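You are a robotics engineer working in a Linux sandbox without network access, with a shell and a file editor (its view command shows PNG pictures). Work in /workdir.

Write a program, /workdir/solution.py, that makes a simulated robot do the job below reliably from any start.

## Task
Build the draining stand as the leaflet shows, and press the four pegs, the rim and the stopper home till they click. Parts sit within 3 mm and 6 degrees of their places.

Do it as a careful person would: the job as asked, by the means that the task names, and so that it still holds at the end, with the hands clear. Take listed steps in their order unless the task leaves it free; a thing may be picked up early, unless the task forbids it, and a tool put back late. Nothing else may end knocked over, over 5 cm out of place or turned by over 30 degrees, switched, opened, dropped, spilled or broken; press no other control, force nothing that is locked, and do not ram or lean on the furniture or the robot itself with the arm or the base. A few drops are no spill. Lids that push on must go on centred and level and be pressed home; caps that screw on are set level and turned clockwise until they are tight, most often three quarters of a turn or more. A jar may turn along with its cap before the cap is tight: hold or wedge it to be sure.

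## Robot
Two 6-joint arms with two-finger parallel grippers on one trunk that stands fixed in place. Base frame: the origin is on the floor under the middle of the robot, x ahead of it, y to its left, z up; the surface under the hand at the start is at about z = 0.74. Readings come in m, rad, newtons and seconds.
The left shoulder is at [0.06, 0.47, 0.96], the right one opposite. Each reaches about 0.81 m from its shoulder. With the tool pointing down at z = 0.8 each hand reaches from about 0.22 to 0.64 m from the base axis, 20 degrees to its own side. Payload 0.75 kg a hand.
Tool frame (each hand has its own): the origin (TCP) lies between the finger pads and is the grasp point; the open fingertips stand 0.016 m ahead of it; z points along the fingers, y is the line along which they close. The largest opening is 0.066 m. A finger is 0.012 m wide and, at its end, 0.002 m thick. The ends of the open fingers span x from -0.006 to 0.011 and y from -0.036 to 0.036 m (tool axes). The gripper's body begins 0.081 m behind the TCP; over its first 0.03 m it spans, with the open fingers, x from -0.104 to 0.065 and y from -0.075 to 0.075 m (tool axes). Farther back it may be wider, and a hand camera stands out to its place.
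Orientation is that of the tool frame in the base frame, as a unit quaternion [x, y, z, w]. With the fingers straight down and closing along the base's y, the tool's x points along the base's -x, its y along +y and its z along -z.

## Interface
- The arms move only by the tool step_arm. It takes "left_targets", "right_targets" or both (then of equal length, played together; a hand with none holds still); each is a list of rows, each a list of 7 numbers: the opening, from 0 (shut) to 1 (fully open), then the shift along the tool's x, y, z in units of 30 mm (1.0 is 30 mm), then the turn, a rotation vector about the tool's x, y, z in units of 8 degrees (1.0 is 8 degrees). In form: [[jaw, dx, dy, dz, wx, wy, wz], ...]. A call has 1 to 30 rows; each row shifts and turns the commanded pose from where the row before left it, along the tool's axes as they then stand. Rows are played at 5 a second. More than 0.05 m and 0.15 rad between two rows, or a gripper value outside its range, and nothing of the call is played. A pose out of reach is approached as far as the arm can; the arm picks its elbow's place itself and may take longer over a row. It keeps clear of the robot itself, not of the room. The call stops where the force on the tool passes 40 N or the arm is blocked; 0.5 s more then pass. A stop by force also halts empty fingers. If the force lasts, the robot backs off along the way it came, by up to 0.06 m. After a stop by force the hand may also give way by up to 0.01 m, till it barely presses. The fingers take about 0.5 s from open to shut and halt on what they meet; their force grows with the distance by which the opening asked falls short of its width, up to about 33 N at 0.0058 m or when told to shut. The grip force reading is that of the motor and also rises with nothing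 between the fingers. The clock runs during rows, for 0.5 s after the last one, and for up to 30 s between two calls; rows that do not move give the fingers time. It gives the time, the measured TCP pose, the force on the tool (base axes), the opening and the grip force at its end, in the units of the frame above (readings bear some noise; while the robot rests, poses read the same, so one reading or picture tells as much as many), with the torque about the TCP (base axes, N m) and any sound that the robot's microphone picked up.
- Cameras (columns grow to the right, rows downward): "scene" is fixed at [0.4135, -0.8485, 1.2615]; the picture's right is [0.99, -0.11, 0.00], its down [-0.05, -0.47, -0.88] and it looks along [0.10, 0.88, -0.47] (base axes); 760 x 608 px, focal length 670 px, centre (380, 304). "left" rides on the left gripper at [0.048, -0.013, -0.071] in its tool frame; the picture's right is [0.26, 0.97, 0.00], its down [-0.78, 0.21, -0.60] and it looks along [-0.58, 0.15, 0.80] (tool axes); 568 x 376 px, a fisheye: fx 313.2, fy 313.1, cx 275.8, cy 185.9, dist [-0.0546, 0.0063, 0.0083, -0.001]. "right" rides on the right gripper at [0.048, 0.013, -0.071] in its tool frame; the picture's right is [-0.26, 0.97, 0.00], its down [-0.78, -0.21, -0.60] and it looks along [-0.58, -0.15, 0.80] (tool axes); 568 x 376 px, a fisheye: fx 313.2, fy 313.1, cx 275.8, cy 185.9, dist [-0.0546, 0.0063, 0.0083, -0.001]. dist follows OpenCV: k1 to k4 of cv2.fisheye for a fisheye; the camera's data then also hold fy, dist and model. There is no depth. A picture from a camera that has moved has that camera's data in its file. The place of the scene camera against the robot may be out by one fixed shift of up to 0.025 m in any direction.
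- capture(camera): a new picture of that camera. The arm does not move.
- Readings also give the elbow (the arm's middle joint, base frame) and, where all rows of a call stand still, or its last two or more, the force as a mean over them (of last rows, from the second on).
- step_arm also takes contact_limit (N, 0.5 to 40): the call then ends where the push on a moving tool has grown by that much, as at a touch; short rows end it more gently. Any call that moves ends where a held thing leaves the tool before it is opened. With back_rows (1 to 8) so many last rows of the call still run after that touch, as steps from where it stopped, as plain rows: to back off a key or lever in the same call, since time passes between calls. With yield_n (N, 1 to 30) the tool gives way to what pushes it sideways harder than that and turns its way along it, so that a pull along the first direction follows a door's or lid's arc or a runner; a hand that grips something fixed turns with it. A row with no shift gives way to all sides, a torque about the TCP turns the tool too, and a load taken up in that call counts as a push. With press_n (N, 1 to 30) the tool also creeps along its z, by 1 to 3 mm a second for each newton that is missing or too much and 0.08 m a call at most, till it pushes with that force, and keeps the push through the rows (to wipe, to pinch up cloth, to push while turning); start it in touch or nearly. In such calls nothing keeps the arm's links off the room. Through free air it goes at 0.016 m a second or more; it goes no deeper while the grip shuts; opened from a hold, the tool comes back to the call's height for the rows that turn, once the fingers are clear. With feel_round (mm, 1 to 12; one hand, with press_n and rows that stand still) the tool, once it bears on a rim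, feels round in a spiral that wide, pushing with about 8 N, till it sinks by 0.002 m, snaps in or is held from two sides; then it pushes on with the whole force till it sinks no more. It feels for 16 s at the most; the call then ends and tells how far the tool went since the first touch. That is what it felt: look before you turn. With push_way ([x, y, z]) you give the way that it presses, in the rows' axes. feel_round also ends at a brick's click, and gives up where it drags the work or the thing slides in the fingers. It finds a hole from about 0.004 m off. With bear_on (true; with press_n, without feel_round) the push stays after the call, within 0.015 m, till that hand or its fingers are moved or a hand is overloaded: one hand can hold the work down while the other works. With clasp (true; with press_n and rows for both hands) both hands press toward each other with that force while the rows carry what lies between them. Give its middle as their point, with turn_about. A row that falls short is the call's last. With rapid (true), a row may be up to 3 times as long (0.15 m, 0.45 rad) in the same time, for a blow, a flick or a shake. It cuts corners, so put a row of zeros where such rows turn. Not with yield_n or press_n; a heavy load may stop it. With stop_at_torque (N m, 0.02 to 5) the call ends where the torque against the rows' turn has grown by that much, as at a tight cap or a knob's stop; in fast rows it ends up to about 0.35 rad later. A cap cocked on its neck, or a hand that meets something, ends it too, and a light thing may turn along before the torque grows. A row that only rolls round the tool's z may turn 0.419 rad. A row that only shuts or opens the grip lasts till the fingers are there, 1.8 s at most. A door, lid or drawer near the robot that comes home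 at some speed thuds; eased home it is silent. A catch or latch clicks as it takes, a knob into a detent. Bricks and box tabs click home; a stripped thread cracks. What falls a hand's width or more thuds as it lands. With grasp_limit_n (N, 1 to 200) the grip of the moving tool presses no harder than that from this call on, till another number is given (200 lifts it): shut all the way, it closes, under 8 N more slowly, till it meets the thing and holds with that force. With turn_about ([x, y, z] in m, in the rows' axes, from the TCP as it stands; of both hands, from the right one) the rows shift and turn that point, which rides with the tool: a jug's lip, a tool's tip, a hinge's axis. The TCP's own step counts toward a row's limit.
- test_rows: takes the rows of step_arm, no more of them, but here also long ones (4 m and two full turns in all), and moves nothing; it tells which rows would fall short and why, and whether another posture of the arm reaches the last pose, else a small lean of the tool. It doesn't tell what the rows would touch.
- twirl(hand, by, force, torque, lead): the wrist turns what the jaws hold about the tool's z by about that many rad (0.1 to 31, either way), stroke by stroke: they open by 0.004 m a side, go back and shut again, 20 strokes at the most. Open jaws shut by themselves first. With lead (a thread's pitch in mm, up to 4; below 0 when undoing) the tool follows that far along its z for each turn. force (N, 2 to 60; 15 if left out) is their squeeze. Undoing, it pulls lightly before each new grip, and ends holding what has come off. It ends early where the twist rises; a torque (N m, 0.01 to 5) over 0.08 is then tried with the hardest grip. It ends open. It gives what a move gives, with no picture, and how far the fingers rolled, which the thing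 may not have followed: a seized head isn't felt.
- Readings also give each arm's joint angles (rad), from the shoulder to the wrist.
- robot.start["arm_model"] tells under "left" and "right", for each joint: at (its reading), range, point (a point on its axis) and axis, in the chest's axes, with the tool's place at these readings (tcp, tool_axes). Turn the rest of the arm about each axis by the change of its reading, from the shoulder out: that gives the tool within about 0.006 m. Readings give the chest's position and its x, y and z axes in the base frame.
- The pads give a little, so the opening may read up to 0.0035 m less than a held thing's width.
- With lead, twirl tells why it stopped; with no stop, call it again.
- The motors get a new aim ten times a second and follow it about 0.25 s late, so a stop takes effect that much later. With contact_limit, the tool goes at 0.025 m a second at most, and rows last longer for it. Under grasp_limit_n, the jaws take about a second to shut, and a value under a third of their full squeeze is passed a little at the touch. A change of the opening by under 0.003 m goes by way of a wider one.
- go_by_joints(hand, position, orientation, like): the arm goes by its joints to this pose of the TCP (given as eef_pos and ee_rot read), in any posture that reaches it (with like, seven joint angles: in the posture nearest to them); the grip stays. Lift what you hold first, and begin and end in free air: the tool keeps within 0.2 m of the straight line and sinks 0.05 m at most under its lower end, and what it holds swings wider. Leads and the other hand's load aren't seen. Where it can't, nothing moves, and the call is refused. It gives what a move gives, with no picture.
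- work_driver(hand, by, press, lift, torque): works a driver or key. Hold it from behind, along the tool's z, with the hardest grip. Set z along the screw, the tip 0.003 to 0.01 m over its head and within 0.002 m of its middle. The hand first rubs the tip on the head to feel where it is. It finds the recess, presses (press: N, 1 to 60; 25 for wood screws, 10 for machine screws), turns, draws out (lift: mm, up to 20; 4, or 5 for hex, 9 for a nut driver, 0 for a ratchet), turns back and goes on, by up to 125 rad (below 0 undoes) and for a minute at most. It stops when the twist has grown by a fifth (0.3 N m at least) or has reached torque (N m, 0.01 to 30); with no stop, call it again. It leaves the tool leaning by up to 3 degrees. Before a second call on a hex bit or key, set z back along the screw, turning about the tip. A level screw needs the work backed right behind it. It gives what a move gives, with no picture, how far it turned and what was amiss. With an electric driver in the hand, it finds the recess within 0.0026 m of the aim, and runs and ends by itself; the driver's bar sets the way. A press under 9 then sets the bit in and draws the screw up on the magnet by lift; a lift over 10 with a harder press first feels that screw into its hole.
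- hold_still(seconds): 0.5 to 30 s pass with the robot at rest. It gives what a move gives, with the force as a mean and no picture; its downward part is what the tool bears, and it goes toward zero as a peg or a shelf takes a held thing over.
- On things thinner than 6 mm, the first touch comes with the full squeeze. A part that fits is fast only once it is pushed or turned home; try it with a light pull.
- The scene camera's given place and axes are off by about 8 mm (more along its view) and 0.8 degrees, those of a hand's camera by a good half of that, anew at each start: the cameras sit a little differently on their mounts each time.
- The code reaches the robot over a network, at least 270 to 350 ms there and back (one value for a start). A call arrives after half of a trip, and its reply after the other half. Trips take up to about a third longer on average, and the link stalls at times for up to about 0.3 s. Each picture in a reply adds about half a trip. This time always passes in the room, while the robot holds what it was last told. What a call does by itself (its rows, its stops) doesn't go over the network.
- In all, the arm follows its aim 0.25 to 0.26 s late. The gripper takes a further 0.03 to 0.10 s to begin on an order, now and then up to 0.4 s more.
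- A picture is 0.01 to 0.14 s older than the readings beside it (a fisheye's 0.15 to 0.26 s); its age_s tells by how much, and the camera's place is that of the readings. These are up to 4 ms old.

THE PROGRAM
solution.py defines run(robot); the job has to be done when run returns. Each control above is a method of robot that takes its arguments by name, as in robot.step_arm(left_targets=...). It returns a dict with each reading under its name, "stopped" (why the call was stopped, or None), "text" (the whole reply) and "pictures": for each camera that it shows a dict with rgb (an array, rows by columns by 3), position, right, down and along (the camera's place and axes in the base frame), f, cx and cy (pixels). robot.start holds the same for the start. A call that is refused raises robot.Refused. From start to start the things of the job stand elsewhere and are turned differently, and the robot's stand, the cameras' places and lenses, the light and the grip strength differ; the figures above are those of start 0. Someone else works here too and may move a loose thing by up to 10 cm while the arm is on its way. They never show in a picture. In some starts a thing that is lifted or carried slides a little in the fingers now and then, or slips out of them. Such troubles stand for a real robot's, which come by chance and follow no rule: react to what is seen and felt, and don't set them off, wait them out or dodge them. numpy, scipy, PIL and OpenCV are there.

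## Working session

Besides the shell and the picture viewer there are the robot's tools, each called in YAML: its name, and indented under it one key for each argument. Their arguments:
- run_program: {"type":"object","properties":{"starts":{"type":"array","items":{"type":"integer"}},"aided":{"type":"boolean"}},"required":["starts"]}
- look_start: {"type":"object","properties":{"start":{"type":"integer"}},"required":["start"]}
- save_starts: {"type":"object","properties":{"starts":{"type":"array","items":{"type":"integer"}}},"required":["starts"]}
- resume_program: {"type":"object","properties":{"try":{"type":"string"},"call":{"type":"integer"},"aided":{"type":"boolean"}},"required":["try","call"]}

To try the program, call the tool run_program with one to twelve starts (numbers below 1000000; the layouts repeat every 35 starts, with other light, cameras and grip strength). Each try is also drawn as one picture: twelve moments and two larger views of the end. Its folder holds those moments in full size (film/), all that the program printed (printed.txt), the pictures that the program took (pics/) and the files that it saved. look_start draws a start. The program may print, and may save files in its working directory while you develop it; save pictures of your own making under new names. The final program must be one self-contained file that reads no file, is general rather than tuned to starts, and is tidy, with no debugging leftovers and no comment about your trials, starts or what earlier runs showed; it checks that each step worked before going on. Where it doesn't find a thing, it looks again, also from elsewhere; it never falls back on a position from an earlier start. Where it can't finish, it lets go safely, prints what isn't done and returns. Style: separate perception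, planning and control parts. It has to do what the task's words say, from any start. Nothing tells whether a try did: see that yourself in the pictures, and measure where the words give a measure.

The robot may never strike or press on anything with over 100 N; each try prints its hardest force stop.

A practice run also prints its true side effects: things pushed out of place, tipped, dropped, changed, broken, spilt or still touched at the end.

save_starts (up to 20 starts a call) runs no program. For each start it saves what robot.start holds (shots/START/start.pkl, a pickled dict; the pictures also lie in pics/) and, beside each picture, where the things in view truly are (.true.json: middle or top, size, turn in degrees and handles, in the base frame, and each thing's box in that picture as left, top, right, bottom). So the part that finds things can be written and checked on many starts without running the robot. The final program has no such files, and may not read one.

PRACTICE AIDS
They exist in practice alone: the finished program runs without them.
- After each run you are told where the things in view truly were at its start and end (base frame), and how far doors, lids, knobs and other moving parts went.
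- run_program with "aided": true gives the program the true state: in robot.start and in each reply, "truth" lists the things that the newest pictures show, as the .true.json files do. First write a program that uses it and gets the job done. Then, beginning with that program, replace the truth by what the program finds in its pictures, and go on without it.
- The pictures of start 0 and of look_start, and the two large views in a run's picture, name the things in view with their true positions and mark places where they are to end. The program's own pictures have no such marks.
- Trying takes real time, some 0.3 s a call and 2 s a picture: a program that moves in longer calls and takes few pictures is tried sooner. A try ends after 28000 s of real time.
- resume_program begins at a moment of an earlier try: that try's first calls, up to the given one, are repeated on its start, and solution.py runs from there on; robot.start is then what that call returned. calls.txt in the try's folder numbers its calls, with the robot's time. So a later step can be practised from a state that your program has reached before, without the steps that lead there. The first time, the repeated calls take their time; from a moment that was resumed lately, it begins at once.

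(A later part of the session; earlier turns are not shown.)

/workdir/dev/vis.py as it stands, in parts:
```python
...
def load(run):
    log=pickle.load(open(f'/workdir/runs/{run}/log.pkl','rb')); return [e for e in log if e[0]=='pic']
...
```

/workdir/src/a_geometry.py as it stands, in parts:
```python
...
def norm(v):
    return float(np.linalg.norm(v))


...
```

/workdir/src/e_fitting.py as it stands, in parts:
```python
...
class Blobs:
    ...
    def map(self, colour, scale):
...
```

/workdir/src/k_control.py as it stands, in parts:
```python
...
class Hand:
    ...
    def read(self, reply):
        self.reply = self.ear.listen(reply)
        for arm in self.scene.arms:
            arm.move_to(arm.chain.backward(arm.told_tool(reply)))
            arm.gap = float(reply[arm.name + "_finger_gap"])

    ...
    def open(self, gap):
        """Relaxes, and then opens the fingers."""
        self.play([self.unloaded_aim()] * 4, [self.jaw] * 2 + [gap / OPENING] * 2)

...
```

run_program:
  starts: [282,284,286,288,290,293,296,299,303,307,311,312]

```text
start 282: the program ran to its end; ended at 1029 s after 447 calls; force stops 0; side effects: none; picture: runs/027_start282/film.png
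truly, at the start (base frame, m): draining base middle [0.525, 0.015, 0.763], turned -90.0 degrees; plate rail middle [0.322, 0.24, 0.761], turned 82.0 degrees; plate rail middle [0.437, 0.42, 0.76], turned 96.0 degrees; peg bar middle [0.37, 0.015, 0.762], turned -90.0 degrees; plate hoop middle [0.55, 0.385, 0.802], turned -90.0 degrees; plate hoop middle [0.55, 0.349, 0.802], turned -90.0 degrees; plate hoop middle [0.55, 0.313, 0.802], turned -90.0 degrees; plate hoop middle [0.55, 0.277, 0.802], turned -90.0 degrees; plate hoop middle [0.55, 0.241, 0.802], turned -90.0 degrees; plate hoop middle [0.55, 0.205, 0.802], turned -90.0 degrees; drain grid middle [0.52, -0.226, 0.756], turned 6.0 degrees; cutlery sleeve middle [0.523, -0.423, 0.782], turned 57.0 degrees; glass peg middle [0.585, -0.197, 0.806], turned -90.0 degrees; glass peg middle [0.585, -0.242, 0.806], turned -90.0 degrees; glass peg middle [0.585, -0.287, 0.806], turned -90.0 degrees; glass peg middle [0.585, -0.332, 0.806], turned -90.0 degrees
truly, at the end (base frame, m): draining base middle [0.483, 0.02, 0.763], turned -89.0 degrees; plate rail middle [0.555, 0.055, 0.769], turned 91.0 degrees; plate rail middle [0.485, 0.054, 0.769], turned -89.0 degrees; peg bar middle [0.421, 0.053, 0.77], turned -89.0 degrees; plate hoop middle [0.519, 0.124, 0.806], turned 91.0 degrees; plate hoop middle [0.519, 0.096, 0.806], turned -89.0 degrees; plate hoop middle [0.519, 0.069, 0.806], turned -89.0 degrees; plate hoop middle [0.52, 0.04, 0.806], turned -89.0 degrees; plate hoop middle [0.52, 0.012, 0.806], turned -89.0 degrees; plate hoop middle [0.52, -0.016, 0.806], turned -89.0 degrees; cutlery sleeve middle [0.53, -0.083, 0.802], turned -10.0 degrees; glass peg middle [0.42, 0.118, 0.814], turned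 -120.0 degrees; glass peg middle [0.42, 0.074, 0.814], turned -105.0 degrees; glass peg middle [0.421, 0.03, 0.814], turned -106.0 degrees; glass peg middle [0.421, -0.014, 0.814], turned -58.0 degrees; sleeve rim middle [0.53, -0.083, 0.846], turned 141.0 degrees
Setback: the stopper is not where it was.
The stand is built.

start 284: the program ran to its end; ended at 917 s after 405 calls; force stops 0; side effects: none; picture: runs/027_start284/film.png
truly, at the start (base frame, m): draining base middle [0.525, 0.015, 0.763], turned -90.0 degrees; plate rail middle [0.551, 0.455, 0.749], turned 3.0 degrees; plate rail middle [0.42, 0.28, 0.761], turned -90.0 degrees; peg bar middle [0.331, 0.116, 0.762], turned -88.0 degrees; plate hoop middle [0.55, 0.385, 0.802], turned -90.0 degrees; plate hoop middle [0.55, 0.349, 0.802], turned -90.0 degrees; plate hoop middle [0.55, 0.313, 0.802], turned -90.0 degrees; plate hoop middle [0.55, 0.277, 0.802], turned -90.0 degrees; plate hoop middle [0.55, 0.241, 0.802], turned -90.0 degrees; plate hoop middle [0.55, 0.205, 0.802], turned -90.0 degrees; drain grid middle [0.597, -0.43, 0.744], turned -68.0 degrees; cutlery sleeve middle [0.671, -0.305, 0.782], turned -178.0 degrees; glass peg middle [0.585, -0.197, 0.806], turned -90.0 degrees; glass peg middle [0.585, -0.242, 0.806], turned -90.0 degrees; glass peg middle [0.585, -0.287, 0.806], turned -90.0 degrees; glass peg middle [0.585, -0.332, 0.806], turned -90.0 degrees
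truly, at the end (base frame, m): draining base middle [0.48, 0.02, 0.763], turned -90.0 degrees; plate rail middle [0.482, 0.053, 0.769], turned 90.0 degrees; plate rail middle [0.552, 0.053, 0.769], turned -90.0 degrees; peg bar middle [0.417, 0.053, 0.77], turned -90.0 degrees; plate hoop middle [0.517, 0.123, 0.806], turned 90.0 degrees; plate hoop middle [0.517, 0.096, 0.806], turned -90.0 degrees; plate hoop middle [0.517, 0.067, 0.806], turned -90.0 degrees; plate hoop middle [0.517, 0.04, 0.806], turned -90.0 degrees; plate hoop middle [0.517, 0.012, 0.806], turned -90.0 degrees; plate hoop middle [0.517, -0.016, 0.806], turned -90.0 degrees; cutlery sleeve middle [0.526, -0.084, 0.802], turned -145.0 degrees; glass peg middle [0.417, 0.119, 0.814], turned -105.0 degrees; glass peg middle [0.417, 0.075, 0.814], turned -105.0 degrees; glass peg middle [0.417, 0.031, 0.814], turned -131.0 degrees; glass peg middle [0.417, -0.013, 0.814], turned -133.0 degrees; sleeve rim middle [0.526, -0.084, 0.846], turned -83.0 degrees
The stand is built.

start 286: the program ran to its end; ended at 1119 s after 459 calls; force stops 0; side effects: none; picture: runs/027_start286/film.png
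truly, at the start (base frame, m): draining base middle [0.471, 0.112, 0.763], turned -90.0 degrees; plate rail middle [0.482, 0.574, 0.749], turned -8.0 degrees; plate rail middle [0.365, 0.376, 0.761], turned -90.0 degrees; peg bar middle [0.304, 0.17, 0.762], turned -83.0 degrees; plate hoop middle [0.494, 0.482, 0.802], turned -90.0 degrees; plate hoop middle [0.494, 0.446, 0.802], turned -90.0 degrees; plate hoop middle [0.494, 0.41, 0.802], turned -90.0 degrees; plate hoop middle [0.495, 0.374, 0.802], turned -90.0 degrees; plate hoop middle [0.495, 0.338, 0.802], turned -90.0 degrees; plate hoop middle [0.495, 0.302, 0.802], turned -90.0 degrees; drain grid middle [0.416, -0.352, 0.744], turned -38.0 degrees; cutlery sleeve middle [0.633, -0.156, 0.782], turned 163.0 degrees; glass peg middle [0.532, -0.1, 0.806], turned -90.0 degrees; glass peg middle [0.532, -0.145, 0.806], turned -90.0 degrees; glass peg middle [0.533, -0.19, 0.806], turned -90.0 degrees; glass peg middle [0.533, -0.235, 0.806], turned -90.0 degrees
truly, at the end (base frame, m): draining base middle [0.471, 0.112, 0.763], turned -90.0 degrees; plate rail middle [0.472, 0.146, 0.769], turned -90.0 degrees; plate rail middle [0.542, 0.146, 0.769], turned 90.0 degrees; peg bar middle [0.409, 0.146, 0.77], turned -90.0 degrees; plate hoop middle [0.507, 0.216, 0.806], turned -90.0 degrees; plate hoop middle [0.507, 0.188, 0.806], turned -90.0 degrees; plate hoop middle [0.507, 0.16, 0.806], turned -90.0 degrees; plate hoop middle [0.507, 0.132, 0.806], turned 90.0 degrees; plate hoop middle [0.508, 0.104, 0.806], turned 90.0 degrees; plate hoop middle [0.508, 0.076, 0.806], turned 90.0 degrees; drain grid middle [0.517, 0.008, 0.764], turned -80.0 degrees; cutlery sleeve middle [0.517, 0.008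, 0.802], turned 166.0 degrees; glass peg middle [0.409, 0.212, 0.814], turned -14.0 degrees; glass peg middle [0.409, 0.168, 0.814], turned -105.0 degrees; glass peg middle [0.409, 0.124, 0.814], turned -119.0 degrees; glass peg middle [0.409, 0.08, 0.814], turned -133.0 degrees
Setback: the rail does not enter its seat.
Setback: the peg bar slipped out of the fingers.
Setback: the left arm was stopped in row 1 (left hand): the held thing left the tool; the commanded pose is now the measured one.
The stand is built.

start 288: the program ran to its end; ended at 990 s after 407 calls; force stops 0; side effects: none; picture: runs/027_start288/film.png
truly, at the start (base frame, m): draining base middle [0.525, 0.015, 0.763], turned -90.0 degrees; plate rail middle [0.365, 0.28, 0.761], turned -90.0 degrees; plate rail middle [0.42, 0.28, 0.761], turned -90.0 degrees; peg bar middle [0.37, 0.015, 0.762], turned -90.0 degrees; plate hoop middle [0.55, 0.385, 0.802], turned -90.0 degrees; plate hoop middle [0.55, 0.349, 0.802], turned -90.0 degrees; plate hoop middle [0.55, 0.313, 0.802], turned -90.0 degrees; plate hoop middle [0.55, 0.277, 0.802], turned -90.0 degrees; plate hoop middle [0.55, 0.241, 0.802], turned -90.0 degrees; plate hoop middle [0.55, 0.205, 0.802], turned -90.0 degrees; drain grid middle [0.398, -0.308, 0.756], turned 3.0 degrees; cutlery sleeve middle [0.481, -0.283, 0.794], turned 14.0 degrees; glass peg middle [0.585, -0.197, 0.806], turned -90.0 degrees; glass peg middle [0.585, -0.242, 0.806], turned -90.0 degrees; glass peg middle [0.585, -0.287, 0.806], turned -90.0 degrees; glass peg middle [0.585, -0.332, 0.806], turned -90.0 degrees
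truly, at the end (base frame, m): draining base middle [0.436, 0.021, 0.763], turned -89.0 degrees; plate rail middle [0.437, 0.055, 0.769], turned -89.0 degrees; plate rail middle [0.507, 0.057, 0.769], turned -89.0 degrees; peg bar middle [0.373, 0.054, 0.77], turned -89.0 degrees; plate hoop middle [0.47, 0.126, 0.806], turned -89.0 degrees; plate hoop middle [0.471, 0.098, 0.806], turned -89.0 degrees; plate hoop middle [0.472, 0.07, 0.806], turned -89.0 degrees; plate hoop middle [0.472, 0.042, 0.806], turned -89.0 degrees; plate hoop middle [0.473, 0.014, 0.806], turned -89.0 degrees; plate hoop middle [0.473, -0.014, 0.806], turned -89.0 degrees; cutlery sleeve middle [0.483, -0.082, 0.802], turned -69.0 degrees; glass peg middle [0.372, 0.12, 0.814], turned -106.0 degrees; glass peg middle [0.372, 0.076, 0.814], turned -106.0 degrees; glass peg middle [0.373, 0.032, 0.814], turned -89.0 degrees; glass peg middle [0.374, -0.012, 0.814], turned -59.0 degrees; sleeve rim middle [0.483, -0.082, 0.846], turned -4.0 degrees
The stand is built.

start 290: the program ran to its end; ended at 960 s after 396 calls; force stops 0; side effects: none; picture: runs/027_start290/film.png
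truly, at the start (base frame, m): draining base middle [0.478, 0.111, 0.763], turned -89.0 degrees; plate rail middle [0.314, 0.373, 0.761], turned -89.0 degrees; plate rail middle [0.373, 0.505, 0.761], turned -105.0 degrees; peg bar middle [0.323, 0.108, 0.762], turned -89.0 degrees; plate hoop middle [0.497, 0.481, 0.802], turned -89.0 degrees; plate hoop middle [0.498, 0.445, 0.802], turned -89.0 degrees; plate hoop middle [0.498, 0.409, 0.802], turned -89.0 degrees; plate hoop middle [0.499, 0.373, 0.802], turned -89.0 degrees; plate hoop middle [0.499, 0.337, 0.802], turned -89.0 degrees; plate hoop middle [0.5, 0.301, 0.802], turned -89.0 degrees; drain grid middle [0.437, -0.153, 0.756], turned -76.0 degrees; cutlery sleeve middle [0.445, -0.351, 0.768], turned 9.0 degrees; glass peg middle [0.541, -0.101, 0.806], turned -89.0 degrees; glass peg middle [0.542, -0.146, 0.806], turned -89.0 degrees; glass peg middle [0.543, -0.191, 0.806], turned -89.0 degrees; glass peg middle [0.544, -0.236, 0.806], turned -89.0 degrees
truly, at the end (base frame, m): draining base middle [0.478, 0.111, 0.763], turned -89.0 degrees; plate rail middle [0.549, 0.146, 0.769], turned 91.0 degrees; plate rail middle [0.479, 0.145, 0.769], turned -89.0 degrees; peg bar middle [0.416, 0.144, 0.77], turned -89.0 degrees; plate hoop middle [0.513, 0.215, 0.806], turned -89.0 degrees; plate hoop middle [0.513, 0.187, 0.806], turned -89.0 degrees; plate hoop middle [0.514, 0.159, 0.806], turned -89.0 degrees; plate hoop middle [0.514, 0.132, 0.806], turned -89.0 degrees; plate hoop middle [0.515, 0.103, 0.806], turned -89.0 degrees; plate hoop middle [0.515, 0.076, 0.806], turned 91.0 degrees; cutlery sleeve middle [0.524, 0.007, 0.802], turned 150.0 degrees; glass peg middle [0.414,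 0.21, 0.814], turned -14.0 degrees; glass peg middle [0.415, 0.166, 0.814], turned -106.0 degrees; glass peg middle [0.416, 0.122, 0.814], turned -17.0 degrees; glass peg middle [0.416, 0.078, 0.814], turned -87.0 degrees; sleeve rim middle [0.524, 0.007, 0.846], turned -48.0 degrees
The stand is built.

start 293: the program ran to its end; ended at 1035 s after 431 calls; force stops 0; side effects: none; picture: runs/027_start293/film.png
truly, at the start (base frame, m): draining base middle [0.522, 0.033, 0.763], turned -90.0 degrees; plate rail middle [0.479, 0.477, 0.749], turned -15.0 degrees; plate rail middle [0.339, 0.397, 0.761], turned 91.0 degrees; peg bar middle [0.355, 0.097, 0.762], turned -89.0 degrees; plate hoop middle [0.544, 0.403, 0.802], turned -90.0 degrees; plate hoop middle [0.544, 0.367, 0.802], turned -90.0 degrees; plate hoop middle [0.544, 0.331, 0.802], turned -90.0 degrees; plate hoop middle [0.545, 0.295, 0.802], turned -90.0 degrees; plate hoop middle [0.545, 0.259, 0.802], turned -90.0 degrees; plate hoop middle [0.545, 0.223, 0.802], turned -90.0 degrees; drain grid middle [0.709, -0.307, 0.744], turned 36.0 degrees; cutlery sleeve middle [0.486, -0.342, 0.794], turned -111.0 degrees; glass peg middle [0.583, -0.179, 0.806], turned -90.0 degrees; glass peg middle [0.584, -0.224, 0.806], turned -90.0 degrees; glass peg middle [0.584, -0.269, 0.806], turned -90.0 degrees; glass peg middle [0.584, -0.314, 0.806], turned -90.0 degrees
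truly, at the end (base frame, m): draining base middle [0.427, 0.038, 0.763], turned -89.0 degrees; plate rail middle [0.429, 0.072, 0.769], turned -89.0 degrees; plate rail middle [0.499, 0.073, 0.769], turned -89.0 degrees; peg bar middle [0.365, 0.071, 0.77], turned -89.0 degrees; plate hoop middle [0.463, 0.143, 0.806], turned -89.0 degrees; plate hoop middle [0.463, 0.115, 0.806], turned -89.0 degrees; plate hoop middle [0.464, 0.087, 0.806], turned 91.0 degrees; plate hoop middle [0.464, 0.058, 0.806], turned 91.0 degrees; plate hoop middle [0.464, 0.031, 0.806], turned -89.0 degrees; plate hoop middle [0.465, 0.002, 0.806], turned -89.0 degrees; cutlery sleeve middle [0.473, -0.066, 0.802], turned 36.0 degrees; glass peg middle [0.364, 0.137, 0.815], turned -13.0 degrees; glass peg middle [0.365, 0.093, 0.814], turned -91.0 degrees; glass peg middle [0.365, 0.049, 0.814], turned -91.0 degrees; glass peg middle [0.367, 0.005, 0.814], turned -91.0 degrees; sleeve rim middle [0.473, -0.066, 0.846], turned 87.0 degrees
The stand is built.

start 296: the program ran to its end; ended at 1012 s after 429 calls; force stops 0; side effects: none; picture: runs/027_start296/film.png
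truly, at the start (base frame, m): draining base middle [0.525, 0.015, 0.763], turned -90.0 degrees; plate rail middle [0.351, 0.301, 0.761], turned -110.0 degrees; plate rail middle [0.445, 0.436, 0.759], turned -103.0 degrees; peg bar middle [0.334, -0.019, 0.762], turned -100.0 degrees; plate hoop middle [0.55, 0.385, 0.802], turned -90.0 degrees; plate hoop middle [0.55, 0.349, 0.802], turned -90.0 degrees; plate hoop middle [0.55, 0.313, 0.802], turned -90.0 degrees; plate hoop middle [0.55, 0.277, 0.802], turned -90.0 degrees; plate hoop middle [0.55, 0.241, 0.802], turned -90.0 degrees; plate hoop middle [0.55, 0.205, 0.802], turned -90.0 degrees; drain grid middle [0.494, -0.348, 0.756], turned 109.0 degrees; cutlery sleeve middle [0.59, -0.429, 0.782], turned -91.0 degrees; glass peg middle [0.585, -0.197, 0.806], turned -90.0 degrees; glass peg middle [0.585, -0.242, 0.806], turned -90.0 degrees; glass peg middle [0.585, -0.287, 0.806], turned -90.0 degrees; glass peg middle [0.585, -0.332, 0.806], turned -90.0 degrees
truly, at the end (base frame, m): draining base middle [0.481, 0.021, 0.763], turned -89.0 degrees; plate rail middle [0.552, 0.056, 0.769], turned -89.0 degrees; plate rail middle [0.482, 0.055, 0.769], turned 91.0 degrees; peg bar middle [0.419, 0.054, 0.77], turned -89.0 degrees; plate hoop middle [0.516, 0.126, 0.806], turned 91.0 degrees; plate hoop middle [0.516, 0.097, 0.806], turned 91.0 degrees; plate hoop middle [0.517, 0.069, 0.806], turned -89.0 degrees; plate hoop middle [0.518, 0.041, 0.806], turned -89.0 degrees; plate hoop middle [0.518, 0.013, 0.806], turned -89.0 degrees; plate hoop middle [0.519, -0.015, 0.806], turned -89.0 degrees; cutlery sleeve middle [0.528, -0.083, 0.802], turned -125.0 degrees; glass peg middle [0.417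, 0.119, 0.814], turned -103.0 degrees; glass peg middle [0.42, -0.012, 0.814], turned 131.0 degrees; glass peg middle [0.418, 0.076, 0.814], turned -118.0 degrees; glass peg middle [0.419, 0.031, 0.814], turned -119.0 degrees; sleeve rim middle [0.528, -0.083, 0.846], turned -86.0 degrees
The stand is built.

start 299: the program ran to its end; ended at 956 s after 418 calls; force stops 0; side effects: none; picture: runs/027_start299/film.png
truly, at the start (base frame, m): draining base middle [0.575, 0.015, 0.763], turned -90.0 degrees; plate rail middle [0.415, 0.28, 0.761], turned -90.0 degrees; plate rail middle [0.499, 0.341, 0.761], turned -84.0 degrees; peg bar middle [0.404, -0.027, 0.762], turned 85.0 degrees; plate hoop middle [0.6, 0.385, 0.802], turned -90.0 degrees; plate hoop middle [0.6, 0.349, 0.802], turned -90.0 degrees; plate hoop middle [0.6, 0.313, 0.802], turned -90.0 degrees; plate hoop middle [0.6, 0.277, 0.802], turned -90.0 degrees; plate hoop middle [0.6, 0.241, 0.802], turned -90.0 degrees; plate hoop middle [0.6, 0.205, 0.802], turned -90.0 degrees; drain grid middle [0.584, -0.438, 0.744], turned -2.0 degrees; cutlery sleeve middle [0.521, -0.29, 0.794], turned 3.0 degrees; glass peg middle [0.635, -0.197, 0.806], turned -90.0 degrees; glass peg middle [0.635, -0.242, 0.806], turned -90.0 degrees; glass peg middle [0.635, -0.287, 0.806], turned -90.0 degrees; glass peg middle [0.635, -0.332, 0.806], turned -90.0 degrees
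truly, at the end (base frame, m): draining base middle [0.48, 0.022, 0.763], turned -89.0 degrees; plate rail middle [0.551, 0.058, 0.769], turned -89.0 degrees; plate rail middle [0.481, 0.056, 0.769], turned -89.0 degrees; peg bar middle [0.418, 0.054, 0.77], turned -89.0 degrees; plate hoop middle [0.515, 0.127, 0.806], turned -89.0 degrees; plate hoop middle [0.516, 0.099, 0.806], turned -89.0 degrees; plate hoop middle [0.516, 0.071, 0.806], turned -89.0 degrees; plate hoop middle [0.516, 0.043, 0.806], turned -89.0 degrees; plate hoop middle [0.517, 0.015, 0.806], turned -89.0 degrees; plate hoop middle [0.518, -0.013, 0.806], turned -89.0 degrees; cutlery sleeve middle [0.528, -0.08, 0.802], turned 52.0 degrees; glass peg middle [0.416, 0.12, 0.814], turned -87.0 degrees; glass peg middle [0.417, 0.076, 0.814], turned -74.0 degrees; glass peg middle [0.418, 0.032, 0.814], turned -42.0 degrees; glass peg middle [0.419, -0.012, 0.814], turned -30.0 degrees; sleeve rim middle [0.528, -0.08, 0.846], turned 79.0 degrees
The stand is built.

start 303: the program ran to its end; ended at 1002 s after 426 calls; force stops 0; side effects: none; picture: runs/027_start303/film.png
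truly, at the start (base frame, m): draining base middle [0.526, 0.049, 0.763], turned -90.0 degrees; plate rail middle [0.344, 0.404, 0.761], turned -80.0 degrees; plate rail middle [0.419, 0.313, 0.761], turned -90.0 degrees; peg bar middle [0.371, 0.048, 0.762], turned -90.0 degrees; plate hoop middle [0.548, 0.419, 0.802], turned -90.0 degrees; plate hoop middle [0.549, 0.383, 0.802], turned -90.0 degrees; plate hoop middle [0.549, 0.347, 0.802], turned -90.0 degrees; plate hoop middle [0.549, 0.311, 0.802], turned -90.0 degrees; plate hoop middle [0.55, 0.275, 0.802], turned -90.0 degrees; plate hoop middle [0.55, 0.239, 0.802], turned -90.0 degrees; drain grid middle [0.703, -0.228, 0.744], turned 145.0 degrees; cutlery sleeve middle [0.512, -0.197, 0.794], turned -78.0 degrees; glass peg middle [0.588, -0.163, 0.806], turned -90.0 degrees; glass peg middle [0.588, -0.208, 0.806], turned -90.0 degrees; glass peg middle [0.589, -0.253, 0.806], turned -90.0 degrees; glass peg middle [0.589, -0.298, 0.806], turned -90.0 degrees
truly, at the end (base frame, m): draining base middle [0.52, 0.028, 0.763], turned -90.0 degrees; plate rail middle [0.522, 0.062, 0.769], turned 90.0 degrees; plate rail middle [0.592, 0.063, 0.769], turned -90.0 degrees; peg bar middle [0.458, 0.061, 0.77], turned -90.0 degrees; plate hoop middle [0.556, 0.133, 0.806], turned -90.0 degrees; plate hoop middle [0.556, 0.105, 0.806], turned -90.0 degrees; plate hoop middle [0.556, 0.077, 0.806], turned -90.0 degrees; plate hoop middle [0.556, 0.049, 0.806], turned -90.0 degrees; plate hoop middle [0.556, 0.02, 0.806], turned -90.0 degrees; plate hoop middle [0.557, -0.008, 0.806], turned -90.0 degrees; cutlery sleeve middle [0.565, -0.077, 0.802], turned -45.0 degrees; glass peg middle [0.457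, 0.127, 0.814], turned -107.0 degrees; glass peg middle [0.458, 0.083, 0.814], turned -73.0 degrees; glass peg middle [0.458, 0.038, 0.814], turned -120.0 degrees; glass peg middle [0.458, -0.005, 0.814], turned -120.0 degrees; sleeve rim middle [0.565, -0.077, 0.846], turned -139.0 degrees
Setback: the rail lies otherwise than it seemed.
Setback: the peg is not home.
The stand is built.

start 307: the program ran to its end; ended at 1070 s after 434 calls; force stops 0; side effects: none; picture: runs/027_start307/film.png
truly, at the start (base frame, m): draining base middle [0.578, 0.018, 0.763], turned -89.0 degrees; plate rail middle [0.411, 0.278, 0.761], turned -89.0 degrees; plate rail middle [0.512, 0.335, 0.761], turned 97.0 degrees; peg bar middle [0.382, -0.021, 0.762], turned 82.0 degrees; plate hoop middle [0.593, 0.388, 0.802], turned -89.0 degrees; plate hoop middle [0.594, 0.352, 0.802], turned -89.0 degrees; plate hoop middle [0.595, 0.316, 0.802], turned -89.0 degrees; plate hoop middle [0.596, 0.28, 0.802], turned -89.0 degrees; plate hoop middle [0.597, 0.244, 0.802], turned -89.0 degrees; plate hoop middle [0.598, 0.208, 0.802], turned -89.0 degrees; drain grid middle [0.439, -0.17, 0.756], turned -9.0 degrees; cutlery sleeve middle [0.68, -0.413, 0.788], turned -176.0 degrees; glass peg middle [0.644, -0.193, 0.806], turned -89.0 degrees; glass peg middle [0.645, -0.238, 0.806], turned -89.0 degrees; glass peg middle [0.646, -0.283, 0.806], turned -89.0 degrees; glass peg middle [0.647, -0.328, 0.806], turned -89.0 degrees
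truly, at the end (base frame, m): draining base middle [0.487, 0.024, 0.763], turned -87.0 degrees; plate rail middle [0.556, 0.061, 0.769], turned 93.0 degrees; plate rail middle [0.487, 0.058, 0.769], turned 93.0 degrees; peg bar middle [0.424, 0.055, 0.77], turned -87.0 degrees; plate hoop middle [0.518, 0.13, 0.806], turned -87.0 degrees; plate hoop middle [0.519, 0.102, 0.806], turned -87.0 degrees; plate hoop middle [0.521, 0.073, 0.806], turned -87.0 degrees; plate hoop middle [0.522, 0.046, 0.806], turned -87.0 degrees; plate hoop middle [0.524, 0.017, 0.806], turned -87.0 degrees; plate hoop middle [0.525, -0.01, 0.806], turned -87.0 degrees; cutlery sleeve middle [0.536, -0.078, 0.802], turned -132.0 degrees; glass peg middle [0.42, 0.121, 0.814], turned -86.0 degrees; glass peg middle [0.422, 0.077, 0.814], turned -72.0 degrees; glass peg middle [0.425, 0.033, 0.814], turned -41.0 degrees; glass peg middle [0.427, -0.011, 0.814], turned -26.0 degrees; sleeve rim middle [0.536, -0.078, 0.846], turned -24.0 degrees
Setback: the rail is not where it was.
The stand is built.

start 311: the program ran to its end; ended at 1025 s after 420 calls; force stops 0; side effects: none; picture: runs/027_start311/film.png
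truly, at the start (base frame, m): draining base middle [0.475, 0.115, 0.763], turned -90.0 degrees; plate rail middle [0.315, 0.38, 0.761], turned -90.0 degrees; plate rail middle [0.368, 0.472, 0.761], turned 97.0 degrees; peg bar middle [0.271, 0.075, 0.762], turned 92.0 degrees; plate hoop middle [0.5, 0.485, 0.802], turned -90.0 degrees; plate hoop middle [0.5, 0.449, 0.802], turned -90.0 degrees; plate hoop middle [0.5, 0.413, 0.802], turned -90.0 degrees; plate hoop middle [0.5, 0.377, 0.802], turned -90.0 degrees; plate hoop middle [0.5, 0.341, 0.802], turned -90.0 degrees; plate hoop middle [0.5, 0.305, 0.802], turned -90.0 degrees; drain grid middle [0.685, -0.21, 0.744], turned 4.0 degrees; cutlery sleeve middle [0.383, -0.282, 0.794], turned -125.0 degrees; glass peg middle [0.535, -0.097, 0.806], turned -90.0 degrees; glass peg middle [0.535, -0.142, 0.806], turned -90.0 degrees; glass peg middle [0.535, -0.187, 0.806], turned -90.0 degrees; glass peg middle [0.535, -0.232, 0.806], turned -90.0 degrees
truly, at the end (base frame, m): draining base middle [0.469, 0.09, 0.763], turned -89.0 degrees; plate rail middle [0.541, 0.125, 0.769], turned 91.0 degrees; plate rail middle [0.471, 0.125, 0.769], turned 91.0 degrees; peg bar middle [0.407, 0.124, 0.77], turned -89.0 degrees; plate hoop middle [0.505, 0.195, 0.806], turned -89.0 degrees; plate hoop middle [0.505, 0.167, 0.806], turned -89.0 degrees; plate hoop middle [0.505, 0.139, 0.806], turned -89.0 degrees; plate hoop middle [0.505, 0.111, 0.806], turned 91.0 degrees; plate hoop middle [0.506, 0.083, 0.806], turned 91.0 degrees; plate hoop middle [0.506, 0.055, 0.806], turned 91.0 degrees; cutlery sleeve middle [0.515, -0.014, 0.802], turned -54.0 degrees; glass peg middle [0.406, 0.19, 0.814], turned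 -106.0 degrees; glass peg middle [0.407, 0.146, 0.814], turned -119.0 degrees; glass peg middle [0.407, 0.102, 0.814], turned -91.0 degrees; glass peg middle [0.408, 0.058, 0.814], turned -44.0 degrees; sleeve rim middle [0.515, -0.014, 0.846], turned 81.0 degrees
The stand is built.

start 312: the program ran to its end; ended at 1074 s after 442 calls; force stops 0; side effects: none; picture: runs/027_start312/film.png
truly, at the start (base frame, m): draining base middle [0.52, 0.018, 0.763], turned -90.0 degrees; plate rail middle [0.362, 0.32, 0.761], turned -96.0 degrees; plate rail middle [0.438, 0.45, 0.758], turned 76.0 degrees; peg bar middle [0.365, 0.017, 0.762], turned -90.0 degrees; plate hoop middle [0.543, 0.389, 0.802], turned -90.0 degrees; plate hoop middle [0.543, 0.353, 0.802], turned -90.0 degrees; plate hoop middle [0.543, 0.317, 0.802], turned -90.0 degrees; plate hoop middle [0.543, 0.281, 0.802], turned -90.0 degrees; plate hoop middle [0.544, 0.245, 0.802], turned -90.0 degrees; plate hoop middle [0.544, 0.209, 0.802], turned -90.0 degrees; drain grid middle [0.444, -0.214, 0.756], turned -92.0 degrees; cutlery sleeve middle [0.473, -0.415, 0.788], turned -173.0 degrees; glass peg middle [0.581, -0.194, 0.806], turned -90.0 degrees; glass peg middle [0.582, -0.239, 0.806], turned -90.0 degrees; glass peg middle [0.582, -0.284, 0.806], turned -90.0 degrees; glass peg middle [0.582, -0.329, 0.806], turned -90.0 degrees
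truly, at the end (base frame, m): draining base middle [0.427, 0.021, 0.763], turned -89.0 degrees; plate rail middle [0.499, 0.056, 0.769], turned -89.0 degrees; plate rail middle [0.429, 0.055, 0.769], turned -89.0 degrees; peg bar middle [0.365, 0.054, 0.77], turned -89.0 degrees; plate hoop middle [0.463, 0.125, 0.806], turned -89.0 degrees; plate hoop middle [0.463, 0.098, 0.806], turned -89.0 degrees; plate hoop middle [0.463, 0.07, 0.806], turned -89.0 degrees; plate hoop middle [0.464, 0.042, 0.806], turned -89.0 degrees; plate hoop middle [0.464, 0.014, 0.806], turned -89.0 degrees; plate hoop middle [0.465, -0.015, 0.806], turned -89.0 degrees; cutlery sleeve middle [0.475, -0.083, 0.802], turned -89.0 degrees; glass peg middle [0.364, 0.119, 0.814], turned -105.0 degrees; glass peg middle [0.364, 0.075, 0.814], turned -108.0 degrees; glass peg middle [0.366, 0.032, 0.814], turned -105.0 degrees; glass peg middle [0.366, -0.012, 0.814], turned -88.0 degrees; sleeve rim middle [0.475, -0.083, 0.846], turned -176.0 degrees
Setback: the peg bar slipped out of the fingers.
The stand is built.
```

View /workdir/runs/027_start286/film.png

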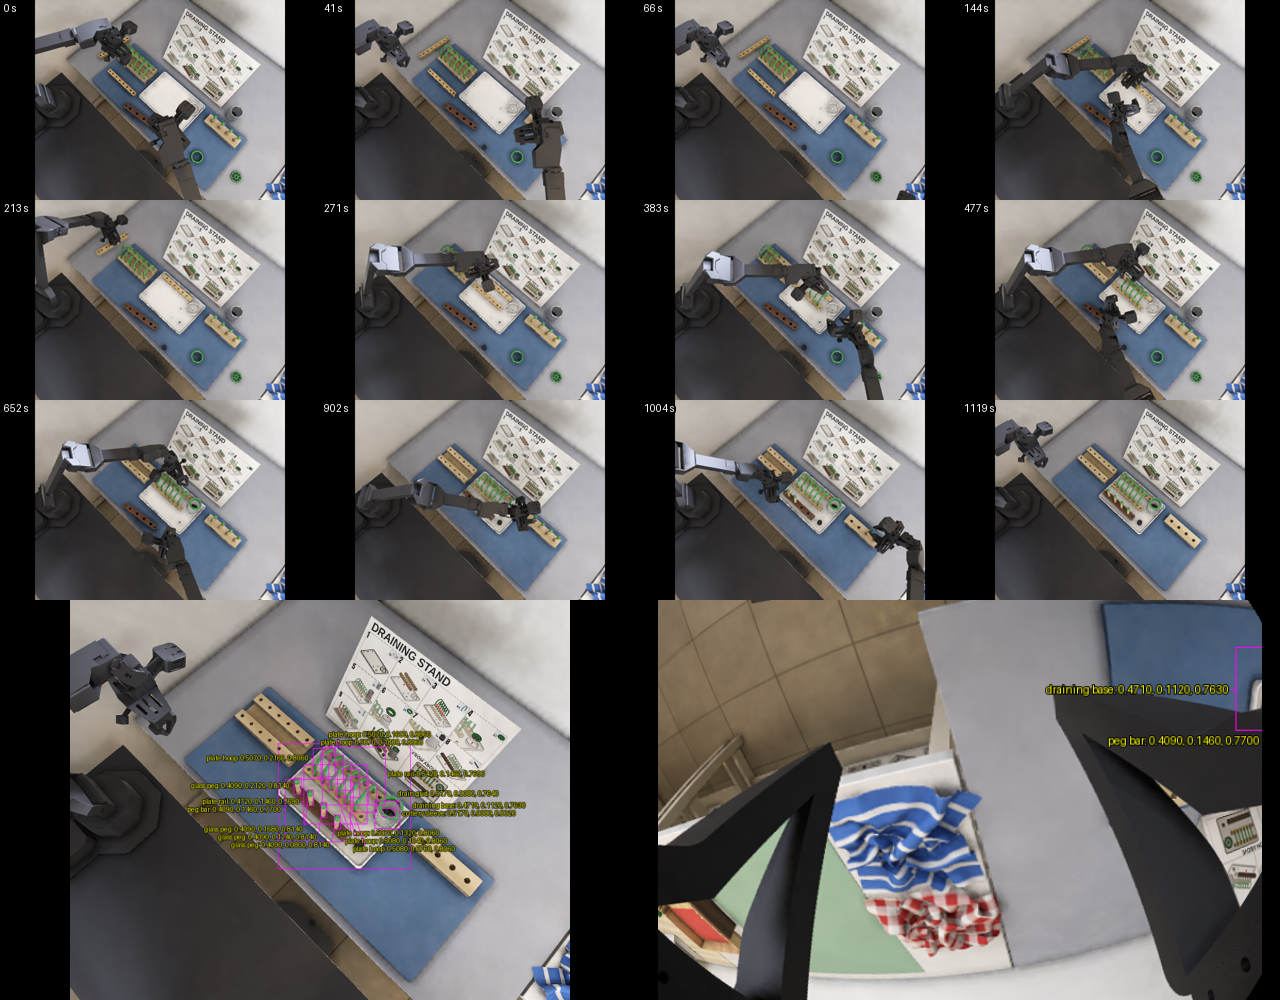

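```bash
cd /workdir && ls runs/027_start286 runs/027_start286/film && ls runs/027_start286/pics | tail -8 && for d in runs/027_*; do echo $d $(grep -ci "snap" $d/calls.txt) $(grep -ci "thud" $d/calls.txt); done; tail -5 runs/027_start286/calls.txt | cut -c1-300
```

```text
runs/027_start286:
calls.txt
film
film.png
pics
printed.txt
solution.py

runs/027_start286/film:
00_0s.png
01_41s.png
02_66s.png
03_144s.png
04_213s.png
05_271s.png
06_383s.png
07_477s.png
08_652s.png
09_902s.png
10_1004s.png
11_1119s.png
502_right.json
502_right.png
503_left.json
503_left.png
506_left.json
506_left.png
507_right.json
507_right.png
runs/027_start282 0 0
runs/027_start284 0 0
runs/027_start286 0 0
runs/027_start288 0 0
runs/027_start290 0 0
runs/027_start293 0 0
runs/027_start296 0 0
runs/027_start299 0 0
runs/027_start303 0 0
runs/027_start307 0 0
runs/027_start311 0 0
runs/027_start312 0 0
455 1101.1 s capture
456 1101.6 s capture
457 1112.2 s step_arm
458 1113.8 s step_arm
459 1118.8 s step_arm
```

```bash
cd /workdir && cat > dev/end_sheet.py <<'E'
import cv2,glob,sys,json,numpy as np
run=sys.argv[1]; tiles=[]
for d in sorted(glob.glob(f'/workdir/runs/{run}_*')):
    im=cv2.imread(sorted(glob.glob(d+'/film/*.png'))[-1]); h,w=im.shape[:2]
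    b,g,r=[im[...,k].astype(int) for k in range(3)]
    m=((g>r+25)&(g>b+15)); m[:,int(w*.85):]=0
    m=cv2.dilate(m.astype(np.uint8),np.ones((15,15))); n,lab,st,ce=cv2.connectedComponentsWithStats(m)
    cx,cy=ce[1+np.argmax(st[1:,4])]; s=int(w*.19)
    t=cv2.getRectSubPix(im,(2*s,2*s),(float(cx),float(cy+8))); t=cv2.resize(t,(400,400),interpolation=cv2.INTER_CUBIC)
    cv2.putText(t,d.split('start')[1],(5,25),0,0.9,(0,0,255),2); tiles.append(t)
cv2.imwrite(f'/tmp/end_{run}.png',np.vstack([np.hstack(tiles[k:k+4]) for k in range(0,12,4)]))
E
python dev/end_sheet.py 027; cat runs/027_start286/printed.txt | cut -c1-300; cmp runs/027_start286/solution.py solution.py && echo same
```

```text
Setback: the rail does not enter its seat.
Setback: the peg bar slipped out of the fingers.
Setback: the left arm was stopped in row 1 (left hand): the held thing left the tool; the commanded pose is now the measured one.
The stand is built.
same
```

View /tmp/end_027.png

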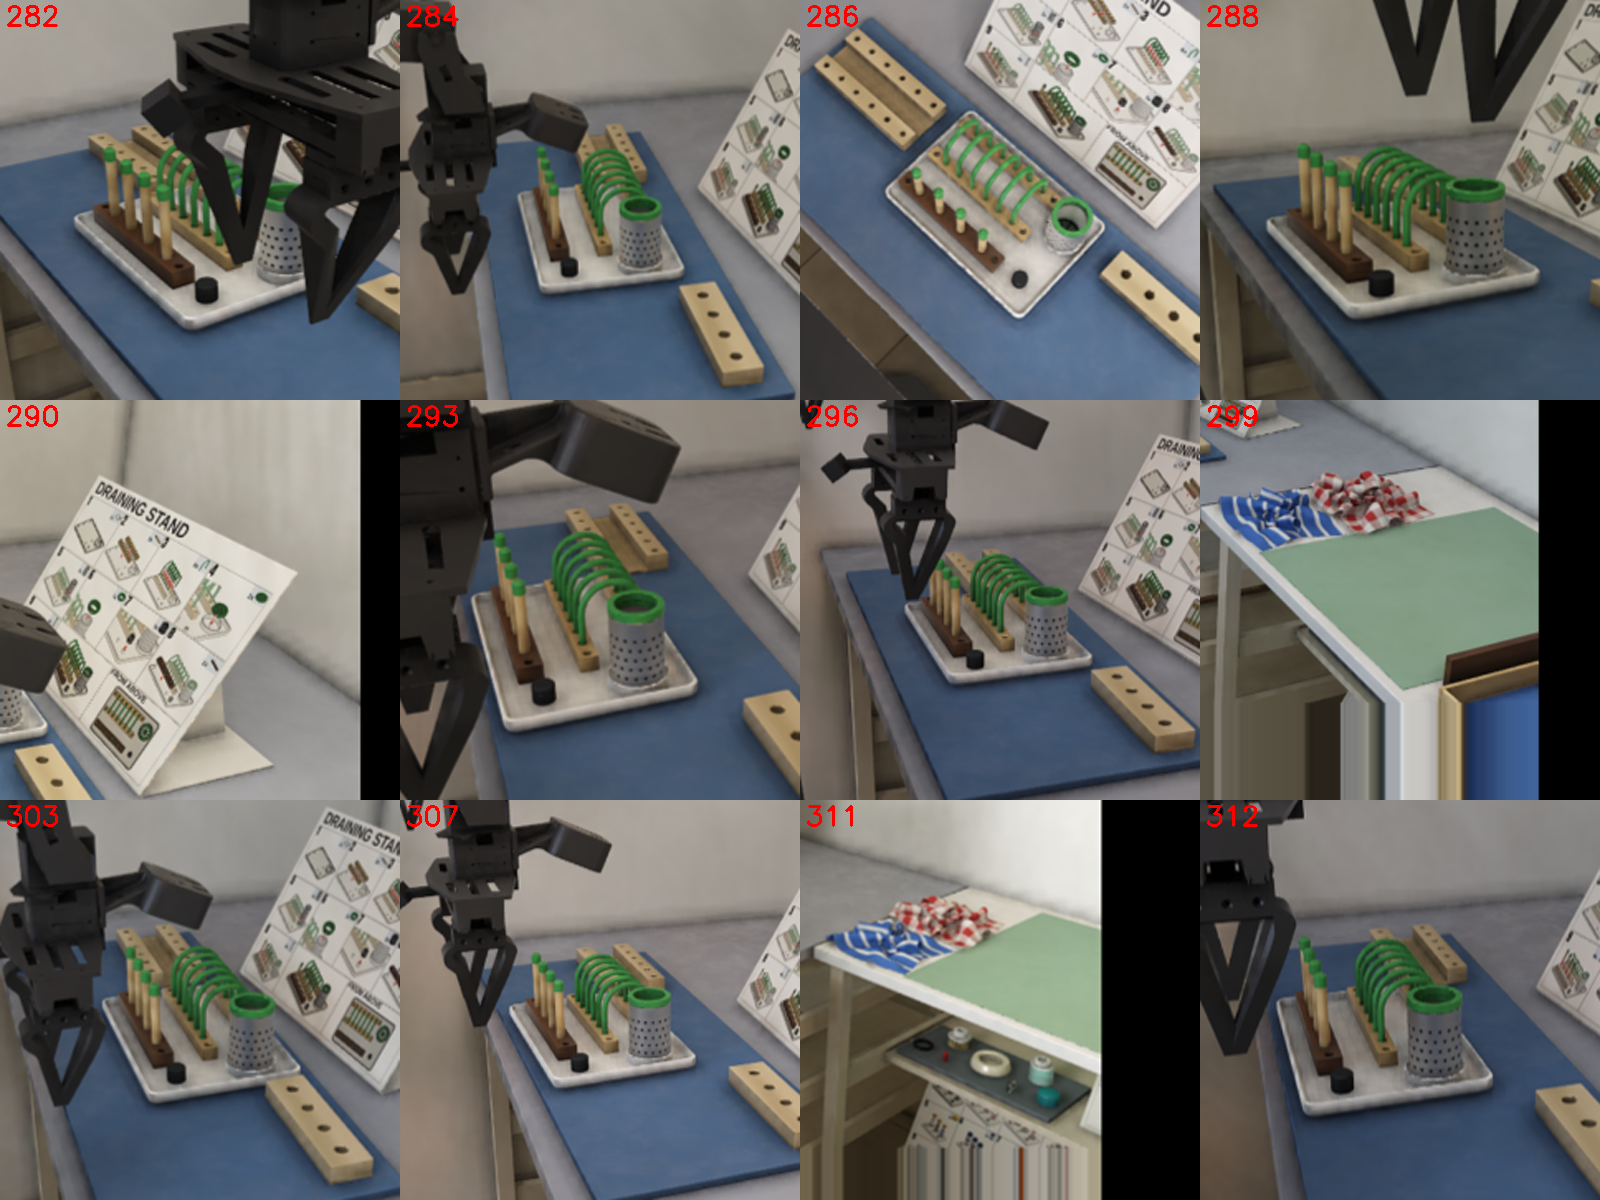

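```bash
cd /workdir && cat > dev/end_sheet2.py <<'E'
import cv2,glob,sys,json,numpy as np
cv2.imwrite('/tmp/end3.png',np.hstack([cv2.resize(cv2.imread(sorted(glob.glob(f'/workdir/runs/027_start{s}/film/*.png'))[-1]),None,fx=1,fy=1) for s in (290,299,311)]))
print(cv2.imread('/tmp/end3.png').shape)
print(open(sorted(glob.glob('/workdir/runs/027_start290/pics/*.json'))[-1]).read()[:700])
E
python dev/end_sheet2.py
```

```text
(400, 1920, 3)
{"position": [0.4672, -0.0077, 0.945], "right": [-0.5428, -0.5173, -0.6616], "down": [-0.8397, 0.3175, 0.4406], "along": [-0.0179, 0.7947, -0.6068], "f": 313.2, "cx": 275.8, "cy": 185.9, "fy": 313.1, "dist": [-0.0546, 0.0063, 0.0083, -0.001], "model": "fisheye", "age_s": 0.214}
```

View /tmp/end3.png

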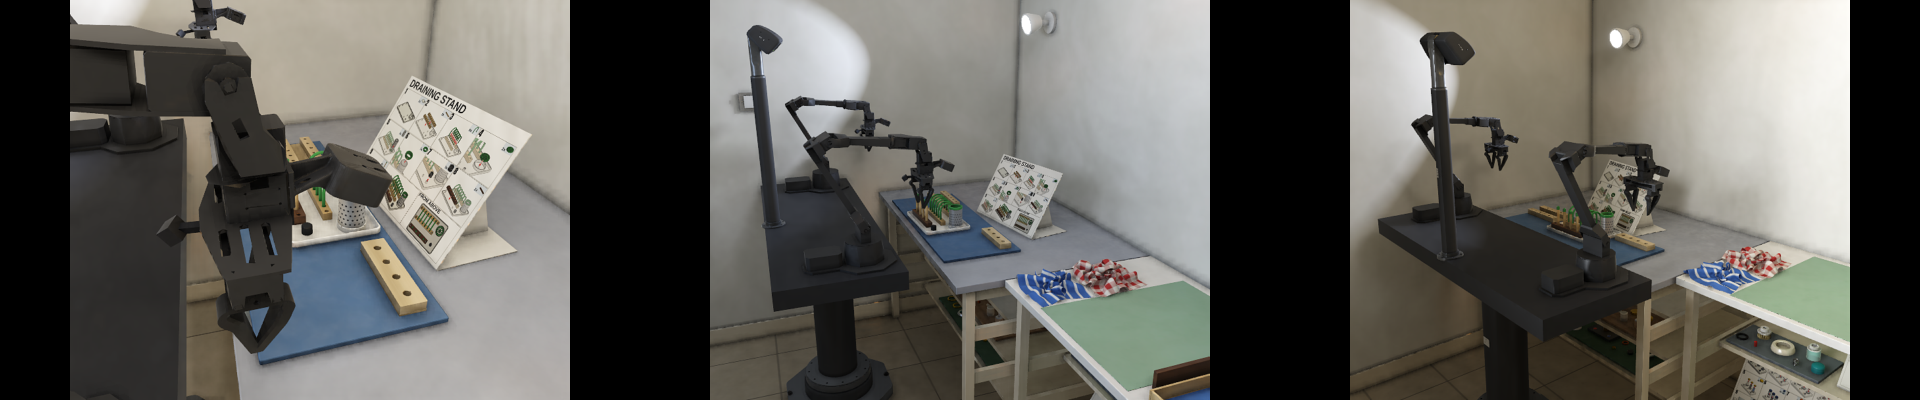

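```bash
cd /workdir && cat > dev/end_sheet3.py <<'E'
import cv2,glob,sys,json,numpy as np
rows=[]
for s in (290,299,311):
    fs=sorted(glob.glob(f'/workdir/runs/027_start{s}/pics/*.png'))[-3:]
    ims=[cv2.imread(f) for f in fs]
    for im,f in zip(ims,fs): cv2.putText(im,f'{s} '+f.split('/')[-1][:-4],(5,25),0,0.7,(0,0,255),2)
    rows.append(np.hstack(ims))
cv2.imwrite('/tmp/end4.png',np.vstack(rows))
cups={282:(.530,-.083),284:(.526,-.084),286:(.517,.008),288:(.483,-.082),290:(.524,.007),293:(.473,-.066),296:(.528,-.083),299:(.528,-.080),303:(.565,-.077),307:(.536,-.078),311:(.515,-.014),312:(.475,-.083)}
tiles=[]
for s,(x,y) in cups.items():
    best=[]
    fs=sorted(glob.glob(f'/workdir/runs/027_start{s}/pics/*_[lr]*.png'))
    for f in fs[len(fs)//3:]:
        c=json.load(open(f[:-3]+'json')); d=np.array([x,y,0.767])-c['position']; q=np.array([c['right'],c['down'],c['along']])@d
        if q[2]<=0.05 or np.linalg.norm(d)>0.25: continue
        u=cv2.fisheye.distortPoints((q[:2]/q[2]).reshape(1,1,2),np.array([[c['f'],0,c['cx']],[0,c['fy'],c['cy']],[0,0,1]]),np.array(c['dist']))[0,0]
        if not(60<u[0]<508 and 50<u[1]<330): continue
        im=cv2.imread(f); r=int(c['f']*0.065/np.linalg.norm(d)); t=cv2.resize(cv2.getRectSubPix(im,(2*r,2*r),tuple(map(float,u))),(200,200),interpolation=cv2.INTER_CUBIC)
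        best.append((f,t))
    best=best[:8]; row=[t for f,t in best]+[np.zeros((200,200,3),np.uint8)]*(8-len(best))
    cv2.putText(row[0],str(s),(5,25),0,0.8,(0,0,255),2); tiles.append(np.hstack(row))
cv2.imwrite('/tmp/grid_a.png',np.vstack(tiles[:6])); cv2.imwrite('/tmp/grid_b.png',np.vstack(tiles[6:]))
E
python dev/end_sheet3.py
```

```text
(no output)
```

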